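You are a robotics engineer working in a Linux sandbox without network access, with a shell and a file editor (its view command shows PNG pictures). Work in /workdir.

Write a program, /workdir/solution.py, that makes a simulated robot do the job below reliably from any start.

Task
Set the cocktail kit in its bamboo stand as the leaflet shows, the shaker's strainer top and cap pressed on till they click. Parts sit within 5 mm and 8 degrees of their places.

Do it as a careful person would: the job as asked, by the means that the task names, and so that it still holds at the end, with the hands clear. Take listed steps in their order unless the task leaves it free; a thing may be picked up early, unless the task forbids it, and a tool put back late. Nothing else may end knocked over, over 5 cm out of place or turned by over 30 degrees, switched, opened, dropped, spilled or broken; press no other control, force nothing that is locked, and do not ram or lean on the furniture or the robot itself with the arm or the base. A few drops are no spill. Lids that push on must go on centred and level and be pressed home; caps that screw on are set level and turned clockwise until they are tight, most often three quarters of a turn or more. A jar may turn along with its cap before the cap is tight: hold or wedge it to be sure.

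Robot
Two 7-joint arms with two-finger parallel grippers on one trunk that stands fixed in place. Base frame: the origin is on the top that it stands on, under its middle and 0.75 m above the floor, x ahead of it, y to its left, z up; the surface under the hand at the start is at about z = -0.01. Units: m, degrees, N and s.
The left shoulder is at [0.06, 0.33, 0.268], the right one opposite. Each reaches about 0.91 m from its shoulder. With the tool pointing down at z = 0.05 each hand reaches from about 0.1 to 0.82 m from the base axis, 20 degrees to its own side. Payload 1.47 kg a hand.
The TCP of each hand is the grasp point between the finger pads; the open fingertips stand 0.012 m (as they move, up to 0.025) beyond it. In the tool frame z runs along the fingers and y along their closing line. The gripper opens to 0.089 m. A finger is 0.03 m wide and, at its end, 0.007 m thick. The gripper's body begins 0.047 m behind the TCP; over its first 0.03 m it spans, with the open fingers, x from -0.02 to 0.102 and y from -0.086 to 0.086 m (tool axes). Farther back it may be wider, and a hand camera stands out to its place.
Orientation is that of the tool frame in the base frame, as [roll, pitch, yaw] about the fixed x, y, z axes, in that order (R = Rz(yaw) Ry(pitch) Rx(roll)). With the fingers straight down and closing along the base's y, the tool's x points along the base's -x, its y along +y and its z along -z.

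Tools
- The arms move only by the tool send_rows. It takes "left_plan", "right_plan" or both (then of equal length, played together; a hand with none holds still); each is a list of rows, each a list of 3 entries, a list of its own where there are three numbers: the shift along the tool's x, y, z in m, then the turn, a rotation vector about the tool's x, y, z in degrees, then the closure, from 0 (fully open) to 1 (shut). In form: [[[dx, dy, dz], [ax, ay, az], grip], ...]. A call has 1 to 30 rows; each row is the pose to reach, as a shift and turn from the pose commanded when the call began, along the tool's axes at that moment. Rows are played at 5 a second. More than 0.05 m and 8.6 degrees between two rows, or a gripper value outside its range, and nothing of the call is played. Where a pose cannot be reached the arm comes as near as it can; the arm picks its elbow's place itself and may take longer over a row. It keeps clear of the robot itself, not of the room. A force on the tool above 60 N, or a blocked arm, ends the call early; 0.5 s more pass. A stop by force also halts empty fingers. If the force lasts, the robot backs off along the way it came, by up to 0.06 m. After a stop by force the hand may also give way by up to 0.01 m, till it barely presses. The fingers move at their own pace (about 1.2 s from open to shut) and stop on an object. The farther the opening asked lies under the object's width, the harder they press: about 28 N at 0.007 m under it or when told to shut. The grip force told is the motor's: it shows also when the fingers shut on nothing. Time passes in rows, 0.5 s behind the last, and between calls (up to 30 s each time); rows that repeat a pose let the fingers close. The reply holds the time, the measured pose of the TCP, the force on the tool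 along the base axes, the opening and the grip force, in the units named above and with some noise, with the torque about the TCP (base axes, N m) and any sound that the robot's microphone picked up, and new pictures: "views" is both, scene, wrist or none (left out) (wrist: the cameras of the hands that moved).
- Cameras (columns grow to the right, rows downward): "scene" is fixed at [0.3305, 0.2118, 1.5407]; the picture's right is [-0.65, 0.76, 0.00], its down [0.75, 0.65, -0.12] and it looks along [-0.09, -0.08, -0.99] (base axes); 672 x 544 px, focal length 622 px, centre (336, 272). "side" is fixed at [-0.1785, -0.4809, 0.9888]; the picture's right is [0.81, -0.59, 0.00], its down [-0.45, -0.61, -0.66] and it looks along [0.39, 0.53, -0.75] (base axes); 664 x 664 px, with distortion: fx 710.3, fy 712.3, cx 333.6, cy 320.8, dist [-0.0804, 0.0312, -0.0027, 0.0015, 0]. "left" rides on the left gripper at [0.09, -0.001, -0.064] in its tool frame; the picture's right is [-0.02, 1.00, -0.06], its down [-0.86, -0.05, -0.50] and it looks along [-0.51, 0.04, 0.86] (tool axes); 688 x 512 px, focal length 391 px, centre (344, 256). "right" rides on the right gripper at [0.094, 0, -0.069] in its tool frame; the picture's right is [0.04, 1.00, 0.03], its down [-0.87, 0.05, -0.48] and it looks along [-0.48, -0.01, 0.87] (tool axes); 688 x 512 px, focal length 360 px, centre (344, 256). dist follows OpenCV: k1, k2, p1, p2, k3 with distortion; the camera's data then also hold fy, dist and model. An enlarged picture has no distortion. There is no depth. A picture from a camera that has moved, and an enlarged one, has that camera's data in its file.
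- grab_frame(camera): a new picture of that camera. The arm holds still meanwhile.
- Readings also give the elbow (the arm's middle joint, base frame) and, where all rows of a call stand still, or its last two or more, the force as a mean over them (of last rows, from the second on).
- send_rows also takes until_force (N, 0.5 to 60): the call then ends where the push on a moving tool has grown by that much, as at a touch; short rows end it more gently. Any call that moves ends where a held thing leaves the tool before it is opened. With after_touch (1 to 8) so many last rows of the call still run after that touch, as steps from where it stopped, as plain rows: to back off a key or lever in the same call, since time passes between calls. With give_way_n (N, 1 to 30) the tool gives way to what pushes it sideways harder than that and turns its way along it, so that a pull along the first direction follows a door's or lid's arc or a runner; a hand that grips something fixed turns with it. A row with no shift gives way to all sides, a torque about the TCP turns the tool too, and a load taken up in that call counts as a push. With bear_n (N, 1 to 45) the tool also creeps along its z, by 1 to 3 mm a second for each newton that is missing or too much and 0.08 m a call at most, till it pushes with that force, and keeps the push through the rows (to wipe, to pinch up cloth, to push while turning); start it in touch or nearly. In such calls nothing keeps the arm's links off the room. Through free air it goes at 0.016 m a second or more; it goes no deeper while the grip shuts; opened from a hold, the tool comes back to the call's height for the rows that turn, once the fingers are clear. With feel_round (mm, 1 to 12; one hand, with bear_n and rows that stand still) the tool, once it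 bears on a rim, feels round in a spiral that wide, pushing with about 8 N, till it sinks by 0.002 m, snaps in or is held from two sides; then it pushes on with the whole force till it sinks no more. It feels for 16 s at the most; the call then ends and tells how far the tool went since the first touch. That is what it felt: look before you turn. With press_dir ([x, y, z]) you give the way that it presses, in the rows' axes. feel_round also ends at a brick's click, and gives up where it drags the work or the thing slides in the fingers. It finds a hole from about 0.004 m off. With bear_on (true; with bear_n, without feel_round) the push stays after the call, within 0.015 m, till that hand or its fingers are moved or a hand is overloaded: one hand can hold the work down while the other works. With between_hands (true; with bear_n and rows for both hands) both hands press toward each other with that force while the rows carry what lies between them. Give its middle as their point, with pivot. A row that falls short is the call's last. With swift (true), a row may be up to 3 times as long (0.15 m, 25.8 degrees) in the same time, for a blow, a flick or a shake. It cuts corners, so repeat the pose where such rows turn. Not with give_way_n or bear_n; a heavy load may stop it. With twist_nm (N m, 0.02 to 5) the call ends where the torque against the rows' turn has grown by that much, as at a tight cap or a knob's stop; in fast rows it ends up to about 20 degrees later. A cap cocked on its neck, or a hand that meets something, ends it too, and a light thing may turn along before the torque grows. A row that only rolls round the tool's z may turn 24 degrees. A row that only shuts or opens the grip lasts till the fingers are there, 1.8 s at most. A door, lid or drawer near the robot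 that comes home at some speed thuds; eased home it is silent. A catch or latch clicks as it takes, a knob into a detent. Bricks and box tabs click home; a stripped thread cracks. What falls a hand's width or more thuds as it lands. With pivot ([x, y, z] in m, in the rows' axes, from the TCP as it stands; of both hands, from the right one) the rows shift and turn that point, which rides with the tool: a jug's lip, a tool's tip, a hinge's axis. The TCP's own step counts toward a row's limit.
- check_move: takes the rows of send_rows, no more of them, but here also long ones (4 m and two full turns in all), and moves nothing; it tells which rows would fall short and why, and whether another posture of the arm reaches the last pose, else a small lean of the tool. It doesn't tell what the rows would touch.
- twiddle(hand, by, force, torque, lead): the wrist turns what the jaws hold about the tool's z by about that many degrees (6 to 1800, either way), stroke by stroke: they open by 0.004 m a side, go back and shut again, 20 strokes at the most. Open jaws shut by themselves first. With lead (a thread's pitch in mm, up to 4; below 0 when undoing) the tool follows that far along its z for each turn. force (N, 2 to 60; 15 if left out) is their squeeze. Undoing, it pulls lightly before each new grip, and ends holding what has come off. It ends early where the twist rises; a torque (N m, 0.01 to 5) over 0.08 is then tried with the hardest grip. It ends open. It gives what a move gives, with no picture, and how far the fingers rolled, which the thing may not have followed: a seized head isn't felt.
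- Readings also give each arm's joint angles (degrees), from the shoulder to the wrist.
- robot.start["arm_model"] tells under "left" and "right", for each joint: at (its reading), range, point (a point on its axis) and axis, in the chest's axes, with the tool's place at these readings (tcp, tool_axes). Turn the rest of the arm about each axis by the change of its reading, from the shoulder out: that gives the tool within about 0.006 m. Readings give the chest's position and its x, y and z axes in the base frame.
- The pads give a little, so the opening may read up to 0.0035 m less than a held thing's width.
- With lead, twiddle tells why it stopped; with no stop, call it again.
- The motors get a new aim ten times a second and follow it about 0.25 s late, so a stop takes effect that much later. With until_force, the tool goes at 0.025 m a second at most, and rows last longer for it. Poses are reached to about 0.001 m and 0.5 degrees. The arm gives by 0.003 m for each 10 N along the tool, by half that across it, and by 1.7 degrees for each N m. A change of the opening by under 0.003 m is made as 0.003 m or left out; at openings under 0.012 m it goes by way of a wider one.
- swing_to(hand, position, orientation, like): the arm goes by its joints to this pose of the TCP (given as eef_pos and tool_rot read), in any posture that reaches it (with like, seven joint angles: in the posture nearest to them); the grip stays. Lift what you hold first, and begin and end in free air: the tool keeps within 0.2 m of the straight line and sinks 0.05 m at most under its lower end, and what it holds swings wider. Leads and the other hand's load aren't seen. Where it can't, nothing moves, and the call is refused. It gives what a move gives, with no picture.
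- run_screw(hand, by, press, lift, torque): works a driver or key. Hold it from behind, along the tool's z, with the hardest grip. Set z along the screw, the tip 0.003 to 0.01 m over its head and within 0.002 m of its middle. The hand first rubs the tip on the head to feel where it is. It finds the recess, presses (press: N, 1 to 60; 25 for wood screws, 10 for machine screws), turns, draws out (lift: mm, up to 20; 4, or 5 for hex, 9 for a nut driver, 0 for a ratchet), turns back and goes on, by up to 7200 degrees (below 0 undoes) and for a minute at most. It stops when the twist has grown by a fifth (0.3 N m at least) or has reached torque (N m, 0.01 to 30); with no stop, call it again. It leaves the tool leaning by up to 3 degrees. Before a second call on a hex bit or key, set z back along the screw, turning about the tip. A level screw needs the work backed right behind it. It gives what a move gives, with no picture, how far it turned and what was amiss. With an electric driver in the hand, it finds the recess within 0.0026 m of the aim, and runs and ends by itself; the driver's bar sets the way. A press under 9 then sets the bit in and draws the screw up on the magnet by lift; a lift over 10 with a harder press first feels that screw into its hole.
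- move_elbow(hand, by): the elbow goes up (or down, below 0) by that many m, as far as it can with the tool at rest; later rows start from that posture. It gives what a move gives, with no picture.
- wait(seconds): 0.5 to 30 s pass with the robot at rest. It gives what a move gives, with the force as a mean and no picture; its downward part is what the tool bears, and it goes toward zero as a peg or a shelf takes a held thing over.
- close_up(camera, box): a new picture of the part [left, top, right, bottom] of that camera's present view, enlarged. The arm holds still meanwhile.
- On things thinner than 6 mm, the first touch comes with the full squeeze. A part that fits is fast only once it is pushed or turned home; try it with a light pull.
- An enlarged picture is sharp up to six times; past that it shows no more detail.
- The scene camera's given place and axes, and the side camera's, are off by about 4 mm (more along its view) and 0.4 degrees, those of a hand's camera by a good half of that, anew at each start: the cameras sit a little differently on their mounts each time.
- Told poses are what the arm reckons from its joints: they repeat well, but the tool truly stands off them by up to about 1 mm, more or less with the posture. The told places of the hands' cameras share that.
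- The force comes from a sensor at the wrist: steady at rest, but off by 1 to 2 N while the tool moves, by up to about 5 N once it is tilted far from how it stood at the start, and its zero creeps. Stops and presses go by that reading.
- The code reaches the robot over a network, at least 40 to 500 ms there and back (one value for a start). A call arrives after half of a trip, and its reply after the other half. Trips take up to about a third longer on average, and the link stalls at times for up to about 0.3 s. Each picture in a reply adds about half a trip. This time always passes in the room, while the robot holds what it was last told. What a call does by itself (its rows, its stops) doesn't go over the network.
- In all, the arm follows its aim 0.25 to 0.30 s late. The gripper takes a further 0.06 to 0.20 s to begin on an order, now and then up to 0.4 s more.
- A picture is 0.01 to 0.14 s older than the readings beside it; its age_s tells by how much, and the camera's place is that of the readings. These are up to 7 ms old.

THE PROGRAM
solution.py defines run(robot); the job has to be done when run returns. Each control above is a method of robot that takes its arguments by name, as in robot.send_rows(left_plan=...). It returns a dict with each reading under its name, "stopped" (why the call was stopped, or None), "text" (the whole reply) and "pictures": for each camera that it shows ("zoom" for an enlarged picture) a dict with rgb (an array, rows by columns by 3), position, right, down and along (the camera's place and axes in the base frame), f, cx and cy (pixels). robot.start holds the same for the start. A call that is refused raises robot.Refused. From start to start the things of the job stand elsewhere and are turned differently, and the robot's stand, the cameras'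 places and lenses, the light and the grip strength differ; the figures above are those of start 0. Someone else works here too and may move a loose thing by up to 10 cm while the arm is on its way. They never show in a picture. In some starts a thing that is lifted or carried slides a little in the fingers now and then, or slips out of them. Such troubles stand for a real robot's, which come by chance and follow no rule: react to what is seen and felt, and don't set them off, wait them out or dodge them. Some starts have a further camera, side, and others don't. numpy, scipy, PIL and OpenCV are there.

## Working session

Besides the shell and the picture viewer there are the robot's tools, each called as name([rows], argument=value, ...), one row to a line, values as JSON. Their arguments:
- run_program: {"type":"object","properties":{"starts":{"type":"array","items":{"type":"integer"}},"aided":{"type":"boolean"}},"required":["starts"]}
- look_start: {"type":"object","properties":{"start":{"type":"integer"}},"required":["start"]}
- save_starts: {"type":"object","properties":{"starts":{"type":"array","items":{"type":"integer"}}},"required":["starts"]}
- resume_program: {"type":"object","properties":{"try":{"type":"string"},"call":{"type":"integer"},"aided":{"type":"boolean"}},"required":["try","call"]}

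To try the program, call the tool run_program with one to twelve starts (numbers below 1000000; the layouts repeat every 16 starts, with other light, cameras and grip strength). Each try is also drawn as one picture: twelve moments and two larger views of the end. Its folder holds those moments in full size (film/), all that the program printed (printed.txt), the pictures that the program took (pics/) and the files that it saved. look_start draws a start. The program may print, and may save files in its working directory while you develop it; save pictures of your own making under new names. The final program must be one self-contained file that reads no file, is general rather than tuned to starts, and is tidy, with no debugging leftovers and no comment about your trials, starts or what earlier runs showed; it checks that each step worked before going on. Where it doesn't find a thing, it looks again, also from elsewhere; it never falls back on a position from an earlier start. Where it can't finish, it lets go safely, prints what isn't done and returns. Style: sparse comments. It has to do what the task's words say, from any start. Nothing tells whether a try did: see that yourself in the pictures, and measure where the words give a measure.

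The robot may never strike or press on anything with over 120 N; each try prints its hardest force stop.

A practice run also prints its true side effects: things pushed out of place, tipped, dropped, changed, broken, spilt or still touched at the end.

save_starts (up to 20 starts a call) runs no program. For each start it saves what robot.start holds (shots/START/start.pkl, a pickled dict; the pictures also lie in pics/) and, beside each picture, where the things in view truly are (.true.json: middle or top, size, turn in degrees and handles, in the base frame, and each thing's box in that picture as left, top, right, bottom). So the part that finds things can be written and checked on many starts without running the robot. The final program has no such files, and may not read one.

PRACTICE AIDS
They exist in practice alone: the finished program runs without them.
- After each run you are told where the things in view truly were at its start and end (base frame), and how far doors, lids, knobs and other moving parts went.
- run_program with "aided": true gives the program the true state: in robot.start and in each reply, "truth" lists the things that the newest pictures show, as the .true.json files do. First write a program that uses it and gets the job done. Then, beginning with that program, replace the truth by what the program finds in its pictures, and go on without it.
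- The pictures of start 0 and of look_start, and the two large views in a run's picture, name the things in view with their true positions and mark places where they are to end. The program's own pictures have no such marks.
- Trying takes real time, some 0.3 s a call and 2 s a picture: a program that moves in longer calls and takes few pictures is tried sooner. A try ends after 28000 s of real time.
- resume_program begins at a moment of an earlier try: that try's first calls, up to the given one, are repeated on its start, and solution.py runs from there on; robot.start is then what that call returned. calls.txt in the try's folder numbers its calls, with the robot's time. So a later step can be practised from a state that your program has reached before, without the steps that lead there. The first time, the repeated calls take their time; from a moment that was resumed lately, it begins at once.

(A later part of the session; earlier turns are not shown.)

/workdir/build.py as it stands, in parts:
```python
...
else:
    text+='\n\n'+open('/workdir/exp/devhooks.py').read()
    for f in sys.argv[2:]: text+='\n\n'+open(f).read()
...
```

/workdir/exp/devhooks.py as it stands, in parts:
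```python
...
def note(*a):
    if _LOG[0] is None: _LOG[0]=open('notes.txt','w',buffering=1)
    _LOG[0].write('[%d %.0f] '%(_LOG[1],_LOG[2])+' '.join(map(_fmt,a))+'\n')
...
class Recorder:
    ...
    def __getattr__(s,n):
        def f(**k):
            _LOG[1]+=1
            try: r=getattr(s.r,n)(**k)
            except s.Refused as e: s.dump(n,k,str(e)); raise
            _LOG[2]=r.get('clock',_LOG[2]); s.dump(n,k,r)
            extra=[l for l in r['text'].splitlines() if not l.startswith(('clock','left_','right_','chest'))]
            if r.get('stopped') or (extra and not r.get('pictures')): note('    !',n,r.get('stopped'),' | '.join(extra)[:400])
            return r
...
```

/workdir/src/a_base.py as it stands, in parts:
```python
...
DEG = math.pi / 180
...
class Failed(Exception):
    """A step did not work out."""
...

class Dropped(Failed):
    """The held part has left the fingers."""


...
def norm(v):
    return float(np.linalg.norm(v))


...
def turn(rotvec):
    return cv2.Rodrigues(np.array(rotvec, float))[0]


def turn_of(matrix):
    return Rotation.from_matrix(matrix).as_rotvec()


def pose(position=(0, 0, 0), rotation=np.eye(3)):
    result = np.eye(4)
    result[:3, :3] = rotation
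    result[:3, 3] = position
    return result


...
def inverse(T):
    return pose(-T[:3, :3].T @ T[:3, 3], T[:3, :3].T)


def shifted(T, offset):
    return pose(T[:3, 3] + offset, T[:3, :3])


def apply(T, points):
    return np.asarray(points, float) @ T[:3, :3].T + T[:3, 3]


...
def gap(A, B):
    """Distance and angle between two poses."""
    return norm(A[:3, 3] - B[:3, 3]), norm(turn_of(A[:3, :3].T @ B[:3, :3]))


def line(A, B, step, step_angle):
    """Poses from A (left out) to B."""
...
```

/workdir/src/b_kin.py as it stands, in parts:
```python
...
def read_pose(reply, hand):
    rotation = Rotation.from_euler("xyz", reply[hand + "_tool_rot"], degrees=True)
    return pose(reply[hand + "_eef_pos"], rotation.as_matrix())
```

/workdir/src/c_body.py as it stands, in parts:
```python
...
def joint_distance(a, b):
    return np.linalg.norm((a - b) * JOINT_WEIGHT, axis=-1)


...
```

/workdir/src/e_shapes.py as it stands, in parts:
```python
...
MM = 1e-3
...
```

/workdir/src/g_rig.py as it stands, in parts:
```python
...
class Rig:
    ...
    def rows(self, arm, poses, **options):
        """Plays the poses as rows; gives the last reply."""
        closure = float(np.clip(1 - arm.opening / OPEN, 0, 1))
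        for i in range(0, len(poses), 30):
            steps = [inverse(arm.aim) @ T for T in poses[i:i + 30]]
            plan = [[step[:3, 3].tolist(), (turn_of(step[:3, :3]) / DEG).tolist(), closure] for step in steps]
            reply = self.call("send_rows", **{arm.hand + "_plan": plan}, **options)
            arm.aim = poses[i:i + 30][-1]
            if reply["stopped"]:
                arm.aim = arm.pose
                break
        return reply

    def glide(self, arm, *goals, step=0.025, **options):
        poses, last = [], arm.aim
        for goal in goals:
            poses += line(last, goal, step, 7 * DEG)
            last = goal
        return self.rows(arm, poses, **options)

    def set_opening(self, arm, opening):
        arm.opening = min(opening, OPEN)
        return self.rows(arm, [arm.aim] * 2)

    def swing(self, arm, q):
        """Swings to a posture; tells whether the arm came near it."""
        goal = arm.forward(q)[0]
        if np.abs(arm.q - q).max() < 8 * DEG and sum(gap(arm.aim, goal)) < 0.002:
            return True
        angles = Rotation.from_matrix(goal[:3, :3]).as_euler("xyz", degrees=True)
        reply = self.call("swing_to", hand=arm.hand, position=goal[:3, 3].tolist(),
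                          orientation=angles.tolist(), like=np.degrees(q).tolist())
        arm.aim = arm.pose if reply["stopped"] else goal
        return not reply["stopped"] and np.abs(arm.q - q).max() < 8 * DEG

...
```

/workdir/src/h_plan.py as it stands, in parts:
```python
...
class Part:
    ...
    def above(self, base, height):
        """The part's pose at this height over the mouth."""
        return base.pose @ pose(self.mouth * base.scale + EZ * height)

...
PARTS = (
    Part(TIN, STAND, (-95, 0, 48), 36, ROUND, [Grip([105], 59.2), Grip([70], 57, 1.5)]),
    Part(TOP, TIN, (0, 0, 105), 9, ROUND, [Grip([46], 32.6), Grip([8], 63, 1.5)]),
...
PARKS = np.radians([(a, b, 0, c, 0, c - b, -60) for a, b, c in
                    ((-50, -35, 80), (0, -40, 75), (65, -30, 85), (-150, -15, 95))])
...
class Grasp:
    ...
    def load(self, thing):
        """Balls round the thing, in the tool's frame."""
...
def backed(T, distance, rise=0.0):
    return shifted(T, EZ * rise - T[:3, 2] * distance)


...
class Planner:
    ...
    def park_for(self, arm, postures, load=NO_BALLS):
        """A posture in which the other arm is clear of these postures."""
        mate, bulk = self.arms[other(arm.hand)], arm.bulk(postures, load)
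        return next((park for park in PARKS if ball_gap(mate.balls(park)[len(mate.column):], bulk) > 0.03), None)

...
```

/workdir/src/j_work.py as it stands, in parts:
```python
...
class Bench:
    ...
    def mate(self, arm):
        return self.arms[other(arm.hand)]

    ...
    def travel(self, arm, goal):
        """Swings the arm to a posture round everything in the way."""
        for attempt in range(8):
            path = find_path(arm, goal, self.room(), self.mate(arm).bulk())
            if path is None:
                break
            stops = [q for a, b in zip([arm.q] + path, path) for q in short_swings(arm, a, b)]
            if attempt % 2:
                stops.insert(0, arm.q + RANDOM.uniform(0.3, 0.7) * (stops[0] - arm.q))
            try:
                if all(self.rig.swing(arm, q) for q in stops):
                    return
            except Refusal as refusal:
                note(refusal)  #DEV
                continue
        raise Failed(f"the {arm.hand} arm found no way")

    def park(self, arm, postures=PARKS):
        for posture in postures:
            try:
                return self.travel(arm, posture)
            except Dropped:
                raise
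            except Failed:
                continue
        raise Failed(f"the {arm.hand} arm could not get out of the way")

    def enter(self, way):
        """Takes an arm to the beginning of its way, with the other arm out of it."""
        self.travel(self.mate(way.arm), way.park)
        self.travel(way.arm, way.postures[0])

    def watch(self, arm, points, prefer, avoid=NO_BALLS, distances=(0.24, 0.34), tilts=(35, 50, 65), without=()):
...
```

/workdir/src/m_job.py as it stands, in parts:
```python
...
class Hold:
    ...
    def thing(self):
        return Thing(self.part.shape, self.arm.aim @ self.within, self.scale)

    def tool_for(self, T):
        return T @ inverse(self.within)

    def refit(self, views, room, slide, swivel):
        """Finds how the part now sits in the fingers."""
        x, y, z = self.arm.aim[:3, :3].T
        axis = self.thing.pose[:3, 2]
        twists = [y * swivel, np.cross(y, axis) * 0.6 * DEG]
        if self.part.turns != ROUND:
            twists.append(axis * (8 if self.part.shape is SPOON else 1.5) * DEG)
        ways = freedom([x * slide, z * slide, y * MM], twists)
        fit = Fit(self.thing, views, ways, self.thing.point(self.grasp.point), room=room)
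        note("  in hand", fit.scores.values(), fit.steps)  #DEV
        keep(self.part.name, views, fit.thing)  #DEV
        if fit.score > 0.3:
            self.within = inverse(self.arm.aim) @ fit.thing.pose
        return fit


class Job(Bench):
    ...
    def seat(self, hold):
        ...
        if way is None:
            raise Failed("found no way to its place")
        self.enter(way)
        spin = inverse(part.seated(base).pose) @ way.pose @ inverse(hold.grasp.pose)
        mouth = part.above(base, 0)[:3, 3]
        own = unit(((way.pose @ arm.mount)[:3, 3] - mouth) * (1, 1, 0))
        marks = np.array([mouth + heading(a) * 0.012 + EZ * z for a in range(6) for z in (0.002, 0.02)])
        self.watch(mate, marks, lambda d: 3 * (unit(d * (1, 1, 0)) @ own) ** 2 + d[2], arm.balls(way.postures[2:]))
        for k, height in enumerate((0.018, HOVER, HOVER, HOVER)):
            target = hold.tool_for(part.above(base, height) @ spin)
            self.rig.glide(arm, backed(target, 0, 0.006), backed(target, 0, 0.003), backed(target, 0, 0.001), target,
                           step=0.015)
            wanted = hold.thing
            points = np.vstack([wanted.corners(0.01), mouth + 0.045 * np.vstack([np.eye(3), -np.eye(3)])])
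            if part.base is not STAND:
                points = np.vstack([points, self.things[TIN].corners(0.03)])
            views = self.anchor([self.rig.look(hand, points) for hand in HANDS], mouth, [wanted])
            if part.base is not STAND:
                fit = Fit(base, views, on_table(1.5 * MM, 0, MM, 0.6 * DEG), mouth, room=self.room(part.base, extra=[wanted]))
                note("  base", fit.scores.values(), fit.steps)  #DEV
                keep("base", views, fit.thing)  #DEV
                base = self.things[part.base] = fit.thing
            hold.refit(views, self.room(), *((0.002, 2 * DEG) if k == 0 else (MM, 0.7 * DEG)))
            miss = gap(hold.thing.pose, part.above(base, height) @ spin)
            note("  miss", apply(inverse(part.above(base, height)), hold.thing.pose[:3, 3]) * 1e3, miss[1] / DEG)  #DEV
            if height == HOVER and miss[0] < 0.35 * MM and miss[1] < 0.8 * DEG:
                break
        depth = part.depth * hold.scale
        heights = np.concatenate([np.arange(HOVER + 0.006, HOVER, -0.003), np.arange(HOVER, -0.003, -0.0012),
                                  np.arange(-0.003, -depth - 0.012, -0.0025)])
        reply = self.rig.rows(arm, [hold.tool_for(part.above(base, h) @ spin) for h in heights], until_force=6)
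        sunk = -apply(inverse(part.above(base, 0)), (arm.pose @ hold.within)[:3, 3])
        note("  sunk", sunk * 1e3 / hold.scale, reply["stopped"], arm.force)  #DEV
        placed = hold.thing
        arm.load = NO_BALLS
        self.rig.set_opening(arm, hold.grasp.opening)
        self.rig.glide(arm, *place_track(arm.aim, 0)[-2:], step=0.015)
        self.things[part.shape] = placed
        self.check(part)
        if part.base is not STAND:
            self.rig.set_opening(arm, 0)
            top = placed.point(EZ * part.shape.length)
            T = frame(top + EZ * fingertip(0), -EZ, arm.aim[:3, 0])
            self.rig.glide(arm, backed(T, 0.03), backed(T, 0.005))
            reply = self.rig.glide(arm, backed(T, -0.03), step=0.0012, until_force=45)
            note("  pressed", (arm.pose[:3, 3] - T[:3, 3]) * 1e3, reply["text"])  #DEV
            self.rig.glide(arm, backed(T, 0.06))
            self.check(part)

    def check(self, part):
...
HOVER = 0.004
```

View /workdir/v/m.png

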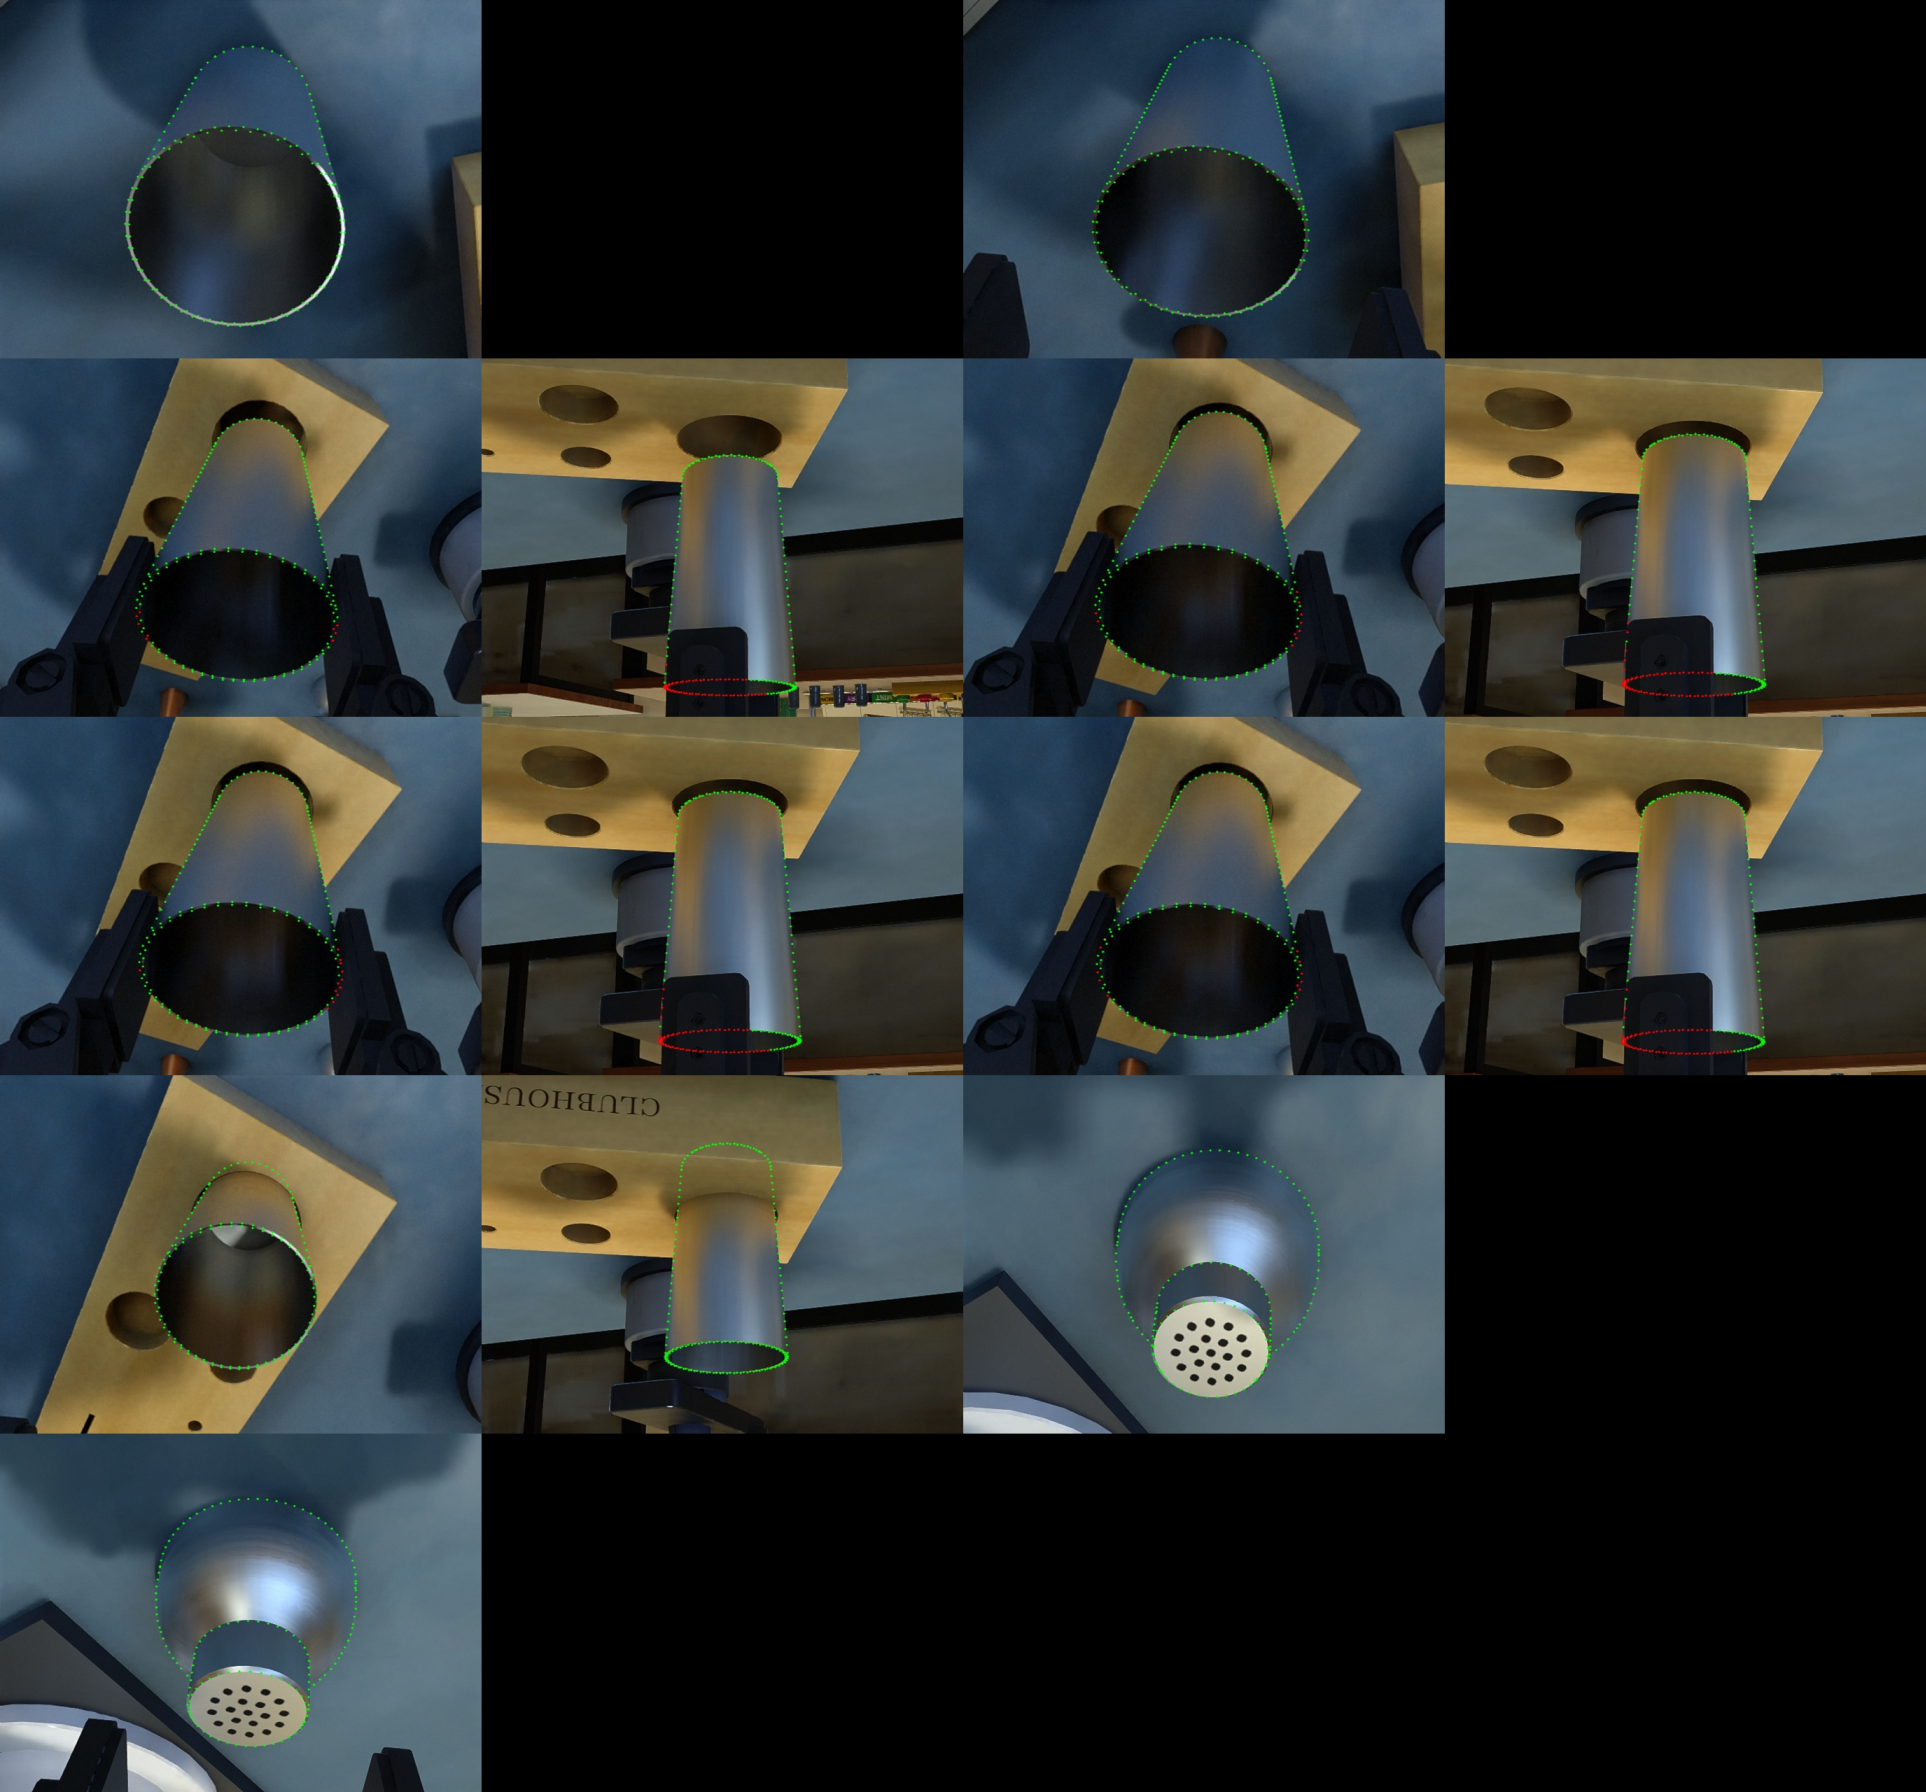

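```bash
cd /workdir
cat > rec.py <<'E'
import pickle,glob,cv2,numpy as np
def calls(run):
    out=[]; f=open(f'/workdir/runs/{run}/rec.pkl','rb')
    while True:
        try: out.append(pickle.load(f))
        except Exception: break
    files=sorted(glob.glob(f'/workdir/runs/{run}/pics/*.png'),key=lambda p:int(p.split('/')[-1].split('_')[0]))
    later=iter([p for p in files if '/000_' not in p])
    for n,k,r in out:
        if isinstance(r,dict):
            for c,p in r['pictures'].items(): p['file']=f'/workdir/runs/{run}/pics/000_{c}.png' if n=='start' else next(later,None)
    return out
def fill(r):
    r=dict(r); r['pictures']={c:dict(p,rgb=cv2.imread(p['file'])[:,:,::-1].copy()) for c,p in r['pictures'].items()}
    return r
class End(BaseException): pass
class Replay:
    class Refused(Exception): pass
    def __init__(s,run,upto=10**9):
        s.c=calls(run); s.i=0; s.start=fill(s.c[0][2]); s.upto=min(upto,len(s.c)-1)
    def __getattr__(s,n):
        def f(**k):
            s.i+=1
            if s.i>s.upto: raise End('end')
            m,_,r=s.c[s.i]
            if m!=n and not {m,n}<={'close_up','grab_frame'}: raise End(f'diverged at {s.i}: {n} vs {m}')
            if isinstance(r,str): raise s.Refused(r)
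            return fill(r)
        return f
E
cat > exp/t12.py <<'E'
from dev import *
from rec import calls
C=calls(sys.argv[1]); h=sys.argv[2]; aim=None
for i,(n,k,r) in enumerate(C):
    if isinstance(r,str): continue
    if n=='swing_to' and k['hand']==h: aim=pose(k['position'],Rotation.from_euler('xyz',k['orientation'],degrees=True).as_matrix())
    if n=='send_rows' and h+'_plan' in k and aim is not None:
        a=k[h+'_plan'][-1]; aim=aim@pose(a[0],turn(np.radians(a[1])))
    if int(sys.argv[3])<=i<=int(sys.argv[4]):
        if h+'_eef_pos' in r:
            P=read_pose(r,h); print(i,n,r['clock'],(P[:3,3]-aim[:3,3])*1e3,turn_of(P[:3,:3]@aim[:3,:3].T)/DEG,r[h+'_ft_force'],r[h+'_gripper_force'])
        else: print(i,n,list(r.keys()),[p['position'] for p in r['pictures'].values()])
E
./py exp/t12.py 006_start6 left 24 50; ./py -c "
from rec import *
C=calls('006_start6'); print(C[49][2]['text']); print(C[49][2].keys())"
```

```text
24 send_rows 48.7 [-0.1132 -0.4212 -0.6477] [-0.1129 -0.131   0.202 ] [-0.1, -0.4, 0.2] 0.2
25 swing_to 51.3 [-0.1862 -0.999  -0.0811] [ 0.0087  0.1406 -0.1006] [-0.3, -0.2, 0.2] 0.0
26 send_rows 52.5 [-0.1    -0.6     0.2184] [-0.0668  0.0744 -0.1   ] [-0.2, -0.2, 0.1] 0.1
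27 close_up ['stopped', 'text', '2.94 times; it has an f, cx and cy of its own', 'truth', 'pictures'] [array([0.4598, 0.0391, 0.2732])]
28 send_rows 54.8 [-0.5591  0.5406 -0.2916] [-0.0593  0.2156 -0.0998] [-0.1, -0.2, 0.3] 0.0
29 close_up ['stopped', 'text', '2.05 times; it has an f, cx and cy of its own', 'truth', 'pictures'] [array([0.4588, 0.0409, 0.2026])]
30 send_rows 58.8 [ 0.1676  0.4768 -0.0182] [-0.0668  0.0744 -0.1   ] [-0.5, -0.3, 0.0] 0.0
31 send_rows 60.9 [0.2676 0.3768 0.2818] [-0.   0.  -0.1] [-0.6, -0.2, 0.7] 27.7
32 send_rows 63.5 [0.0676 0.3768 0.4818] [-0.0668  0.0744 -0.1   ] [-0.3, 0.2, -0.5] 27.7
33 swing_to 66.6 [0.1676 0.4768 0.1818] [-0.0668  0.0744 -0.1   ] [-0.1, 0.2, -0.7] 28.2
34 swing_to 69.6 [-0.489  -0.1144 -0.3417] [-0.2086 -0.0745  0.1207] [-0.1, 0.1, -0.8] 28.4
35 swing_to 72.8 [-0.289  -0.1144  0.1583] [-0.2086 -0.0745  0.1207] [0.0, 0.2, -0.6] 27.9
36 wait 74.2 [-0.389  -0.1144  0.1583] [-0.2086 -0.0745  0.1207] [-0.1, 0.2, -0.6] 27.3
37 send_rows 76.6 [ 0.0065  0.1963 -0.1435] [-0.2114 -0.0728  0.1213] [0.1, -0.1, -0.6] 28.1
38 close_up ['stopped', 'text', '1.46 times; it has an f, cx and cy of its own', 'truth', 'pictures'] [array([ 0.1672, -0.1904,  0.2259])]
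39 close_up ['stopped', 'text', '2.81 times; it has an f, cx and cy of its own', 'truth', 'pictures'] [array([ 0.4651, -0.2228,  0.1909])]
40 send_rows 79.7 [ 0.472  -0.3689  0.0956] [-0.248   0.1325  0.1209] [-0.3, -0.5, -0.6] 27.8
41 close_up ['stopped', 'text', '1.49 times; it has an f, cx and cy of its own', 'truth', 'pictures'] [array([ 0.1677, -0.1909,  0.2123])]
42 close_up ['stopped', 'text', '3.08 times; it has an f, cx and cy of its own', 'truth', 'pictures'] [array([ 0.4651, -0.2228,  0.1909])]
43 send_rows 82.9 [-0.4689 -0.0517 -0.2359] [-0.1325 -0.1921  0.1204] [-0.2, -0.2, -0.6] 27.6
44 close_up ['stopped', 'text', '1.47 times; it has an f, cx and cy of its own', 'truth', 'pictures'] [array([ 0.1658, -0.1904,  0.2111])]
45 close_up ['stopped', 'text', '3.08 times; it has an f, cx and cy of its own', 'truth', 'pictures'] [array([ 0.4651, -0.2228,  0.1909])]
46 send_rows 86.0 [-0.0458  0.1479 -0.1   ] [-0.2655  0.1656  0.121 ] [-0.3, -0.1, -0.3] 27.4
47 close_up ['stopped', 'text', '1.48 times; it has an f, cx and cy of its own', 'truth', 'pictures'] [array([ 0.1675, -0.1909,  0.212 ])]
48 close_up ['stopped', 'text', '3.08 times; it has an f, cx and cy of its own', 'truth', 'pictures'] [array([ 0.4651, -0.2228,  0.1909])]
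49 send_rows 92.8 [-0.0885 -0.2905 17.3983] [-0.2013 -0.0635  0.1207] [-0.1, -0.1, 0.4] 28.4
50 send_rows 94.6 [-0.0885 -0.2905 17.3983] [-0.1022 -0.0767  0.1206] [-0.1, 0.1, 0.0] 0.1
clock: 92.8
left_eef_pos: [0.181, -0.1051, 0.1117]
left_tool_rot: [-179.5, -0.1, -97.5]
left_ft_force: [-0.1, -0.1, 0.4]
left_torque: [-0.03, 0.02, 0.0]
left_width: 0.0564
left_gripper_force: 28.4
left_joint angles: [42.1, 7.1, 32.8, 130.6, -6.3, 43.3, -18.3]
left_elbow: [0.1001, 0.255, 0.5531]
right_eef_pos: [0.3668, -0.1735, 0.1912]
right_tool_rot: [174.4, 38.6, -31.7]
right_ft_force: [1.0, 1.0, 0.3]
right_torque: [-0.14, 0.13, 0.12]
right_width: 0.0888
right_gripper_force: 0.0
right_joint angles: [7.3, 3.7, 5.0, 121.1, 20.9, 88.8, 35.2]
right_elbow: [0.1301, -0.3161, 0.557]
left joints allow a turn about the tool's z of: [160.0, -190.0]
chest position: [0.0001, -0.0, 0.2681]
chest axes: [[1.0, 0.0, 0.0], [0.0, 1.0, 0.0], [0.0, 0.0, 1.0]]
stopped in row 22 (left hand): the force on the tool changed by as much as was asked; the commanded pose now lies on the row's line, as far along as the tool got
dict_keys(['stopped', 'text', 'clock', 'left_eef_pos', 'left_tool_rot', 'left_ft_force', 'left_torque', 'left_width', 'left_gripper_force', 'left_joint angles', 'left_elbow', 'right_eef_pos', 'right_tool_rot', 'right_ft_force', 'right_torque', 'right_width', 'right_gripper_force', 'right_joint angles', 'right_elbow', "left joints allow a turn about the tool's z of", 'chest position', 'chest axes', 'stopped in row 22 (left hand)', 'truth', 'pictures'])
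```

```bash
cd /workdir && python3 - <<'E'
def sub(f,*pairs):
    s=open(f).read()
    for a,b in pairs:
        assert s.count(a)==1,(f,a,s.count(a)); s=s.replace(a,b)
    open(f,'w').write(s)
open('ed.py','w').write('''def sub(f,*pairs):
    s=open(f).read()
    for a,b in pairs:
        assert s.count(a)==1,(f,a,s.count(a)); s=s.replace(a,b)
    open(f,'w').write(s)
def between(f,a,b,new):
    s=open(f).read(); i=s.index(a); j=s.index(b,i) if b else len(s); open(f,'w').write(s[:i]+new+s[j:])
''')
sub('src/a_base.py',('''class Dropped(''','''class Blocked(Failed):
    """An arm found no way."""


class Dropped('''))
sub('src/j_work.py',('''        raise Failed(f"the {arm.hand} arm found no way")''','''        raise Blocked(f"the {arm.hand} arm found no way")'''),
('''            except Dropped:
                raise
            except Failed:
                continue
        raise Failed(''','''            except Blocked:
                continue
        raise Blocked('''),
('''        self.travel(self.mate(way.arm), way.park)
        self.travel(way.arm, way.postures[0])
''','''        arm, mate = way.arm, self.mate(way.arm)
        try:
            self.travel(mate, way.park)
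            self.travel(arm, way.postures[0])
        except Blocked:
            self.park(arm)
            self.travel(mate, way.park)
            self.travel(arm, way.postures[0])
'''),
('''                return True
            except Failed:''','''                return True
            except Blocked:'''))
sub('src/h_plan.py',('''        return next((park for park in PARKS if''','''        parks = sorted(PARKS, key=lambda park: joint_distance(park, mate.q) > 0.3)
        return next((park for park in parks if'''),('(-95, 0, 48), 36','(-95, 0, 48), 30'))
sub('src/g_rig.py',('''            arm.aim = poses[i:i + 30][-1]
            if reply["stopped"]:
                arm.aim = arm.pose
                break
''','''            if reply["stopped"]:
                passed = [T for a, b in zip([arm.aim] + poses[i:], poses[i:i + 30]) for T in line(a, b, 2e-4, 0.002)]
                arm.aim = min(passed, key=lambda T: np.dot(gap(T, arm.pose), (1, 0.05)))
                if gap(arm.aim, arm.pose)[0] > 0.004:
                    arm.aim = arm.pose
                break
            arm.aim = poses[i:i + 30][-1]
'''),('''    def set_opening''','''    def trim(self, arm, goal, point):
        """Takes up the arm's small error, as it shows at a point that rides with the tool."""
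        for _ in range(4):
            error = apply(goal, point) - apply(arm.pose, point)
            note("  trim", error * 1e3, turn_of(goal[:3, :3] @ arm.pose[:3, :3].T) / DEG)  #DEV
            if norm(error[:2]) < 0.2 * MM:
                break
            self.rows(arm, [shifted(arm.aim, 0.7 * error)])

    def set_opening'''))
sub('src/m_job.py',('self.arm.aim @ self.within','self.arm.pose @ self.within'),('inverse(self.arm.aim) @ fit','inverse(self.arm.pose) @ fit'),
('(0.018, HOVER, HOVER, HOVER)','(0.018, HOVER)'),
('''            self.rig.glide(arm, backed(target, 0, 0.006), backed(target, 0, 0.003), backed(target, 0, 0.001), target,
                           step=0.015)''','''            self.rig.glide(arm, backed(target, 0, 0.005), backed(target, 0, 0.001), target, step=0.015)'''),
('''            if height == HOVER and miss[0] < 0.35 * MM and miss[1] < 0.8 * DEG:
                break
''','''        target = hold.tool_for(part.above(base, 0.0015) @ spin)
        self.rig.glide(arm, target, step=0.001)
        self.rig.trim(arm, target, hold.within[:3, 3])
'''),('np.arange(HOVER + 0.006, HOVER, -0.003), np.arange(HOVER, -0.003, -0.0012)','np.arange(0.0005, -0.003, -0.0012)'))
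sub('exp/devhooks.py',("('clock','left_','right_','chest')","('clock','left','right','chest','stopped')"),("r.get('stopped'),' | '","(r.get('stopped') or '')[:110],' | '"))
E
sed -i 's/reply\["stopped"\], arm.force/arm.force/; s/ \* 1e3, reply\["text"\])/ * 1e3, arm.force)/' src/m_job.py; python3 build.py dev exp/e3.py
```

```text
1617 lines
```

run_program(starts=[6,5,4], aided=true)

```text
start 6: the program ran to its end; ended at 572 s after 306 calls; force stops 0; side effects: none; picture: runs/007_start6/film.png
truly, at the start (base frame, m): bamboo stand middle [0.227, -0.027, 0.014], turned 60.0 degrees; shaker tin middle [0.404, 0.106, 0.042], turned 42.0 degrees; copper jigger middle [0.298, 0.222, 0.034], turned 172.0 degrees; muddler middle [0.252, -0.256, 0.014], turned -68.0 degrees; bar spoon middle [0.282, -0.298, 0.007], turned -68.0 degrees; cocktail strainer middle [0.306, -0.356, 0.011], turned -73.0 degrees; flat bottle opener middle [0.35, -0.434, 0.006], turned -73.0 degrees; strainer top middle [0.112, 0.204, 0.016], turned 75.0 degrees; shaker cap middle [0.367, 0.325, 0.003], turned -95.0 degrees; leaflet middle [0.596, 0.251, 0.131], turned -94.0 degrees; tool rest middle [0.3, -0.344, 0.002], turned -68.0 degrees
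truly, at the end (base frame, m): bamboo stand middle [0.227, -0.027, 0.014], turned 60.0 degrees; shaker tin middle [0.181, -0.106, 0.059], turned -8.0 degrees; copper jigger middle [0.412, 0.022, 0.01], turned -128.0 degrees; muddler middle [0.191, -0.031, 0.087], turned -136.0 degrees; bar spoon middle [0.218, 0.011, 0.102], turned 102.0 degrees; cocktail strainer middle [0.254, 0.063, 0.077], turned 60.0 degrees; flat bottle opener middle [0.285, 0.02, 0.082], turned 59.0 degrees; strainer top middle [0.181, -0.106, 0.126], turned 150.0 degrees; shaker cap middle [0.425, 0.151, 0.003], turned -136.0 degrees; leaflet middle [0.596, 0.251, 0.131], turned -94.0 degrees; tool rest middle [0.3, -0.345, 0.002], turned -68.0 degrees

start 5: the program ran to its end; ended at 159 s after 99 calls; force stops 0; side effects: kit cap is still touched; picture: runs/007_start5/film.png
truly, at the start (base frame, m): bamboo stand middle [0.23, 0.118, 0.018], turned 178.0 degrees; shaker tin middle [0.469, 0.121, 0.047], turned 119.0 degrees; copper jigger middle [0.574, 0.193, 0.039], turned -85.0 degrees; muddler middle [0.282, -0.088, 0.017], turned -102.0 degrees; bar spoon middle [0.283, -0.143, 0.01], turned -102.0 degrees; cocktail strainer middle [0.257, -0.218, 0.014], turned -87.0 degrees; flat bottle opener middle [0.246, -0.307, 0.009], turned -119.0 degrees; strainer top middle [0.221, 0.324, 0.02], turned -126.0 degrees; shaker cap middle [0.317, 0.285, 0.005], turned -27.0 degrees; tool rest middle [0.271, -0.196, 0.005], turned -102.0 degrees
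truly, at the end (base frame, m): bamboo stand middle [0.23, 0.118, 0.018], turned 178.0 degrees; shaker tin middle [0.328, 0.114, 0.066], turned 111.0 degrees; copper jigger middle [0.574, 0.193, 0.039], turned -85.0 degrees; muddler middle [0.282, -0.088, 0.017], turned -102.0 degrees; bar spoon middle [0.283, -0.143, 0.01], turned -102.0 degrees; cocktail strainer middle [0.257, -0.218, 0.014], turned -87.0 degrees; flat bottle opener middle [0.246, -0.307, 0.009], turned -119.0 degrees; strainer top middle [0.328, 0.114, 0.139], turned -92.0 degrees; shaker cap middle [0.317, 0.285, 0.005], turned -26.0 degrees; leaflet middle [0.658, 0.439, 0.117], turned -92.0 degrees
Traceback (most recent call last):
  File "solution.py", line 1616, in run
    try: job.seat(job.take(p))
                  ~~~~~~~~^^^
  File "solution.py", line 1452, in take
    self.grip(arm, grasp)
    ~~~~~~~~~^^^^^^^^^^^^
  File "solution.py", line 1428, in grip
    raise Failed("the fingers did not close on it")
<run_path>.Failed: the fingers did not close on it

start 4: the program ran to its end; ended at 131 s after 92 calls; force stops 0; side effects: kit cap is still touched; picture: runs/007_start4/film.png
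truly, at the start (base frame, m): bamboo stand middle [0.252, 0.083, 0.023], turned -9.0 degrees; shaker tin middle [0.436, 0.3, 0.051], turned -96.0 degrees; copper jigger middle [0.344, 0.296, 0.042], turned -43.0 degrees; muddler middle [0.326, -0.159, 0.022], turned -128.0 degrees; bar spoon middle [0.304, -0.206, 0.015], turned -128.0 degrees; cocktail strainer middle [0.26, -0.261, 0.019], turned -128.0 degrees; flat bottle opener middle [0.208, -0.318, 0.014], turned -142.0 degrees; strainer top middle [0.287, 0.431, 0.025], turned -69.0 degrees; shaker cap middle [0.23, 0.227, 0.011], turned -51.0 degrees; leaflet middle [0.628, 0.29, 0.14], turned -96.0 degrees; tool rest middle [0.272, -0.246, 0.01], turned -128.0 degrees
truly, at the end (base frame, m): bamboo stand middle [0.252, 0.083, 0.023], turned -9.0 degrees; shaker tin middle [0.16, 0.096, 0.068], turned -163.0 degrees; copper jigger middle [0.344, 0.296, 0.042], turned -43.0 degrees; muddler middle [0.326, -0.159, 0.022], turned -128.0 degrees; bar spoon middle [0.304, -0.206, 0.015], turned -128.0 degrees; cocktail strainer middle [0.26, -0.261, 0.019], turned -128.0 degrees; flat bottle opener middle [0.208, -0.318, 0.014], turned -142.0 degrees; strainer top middle [0.16, 0.096, 0.137], turned -121.0 degrees; shaker cap middle [0.23, 0.228, 0.011], turned -52.0 degrees; leaflet middle [0.628, 0.29, 0.14], turned -96.0 degrees
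Traceback (most recent call last):
  File "solution.py", line 1616, in run
    try: job.seat(job.take(p))
                  ~~~~~~~~^^^
  File "solution.py", line 1452, in take
    self.grip(arm, grasp)
    ~~~~~~~~~^^^^^^^^^^^^
  File "solution.py", line 1428, in grip
    raise Failed("the fingers did not close on it")
<run_path>.Failed: the fingers did not close on it
```

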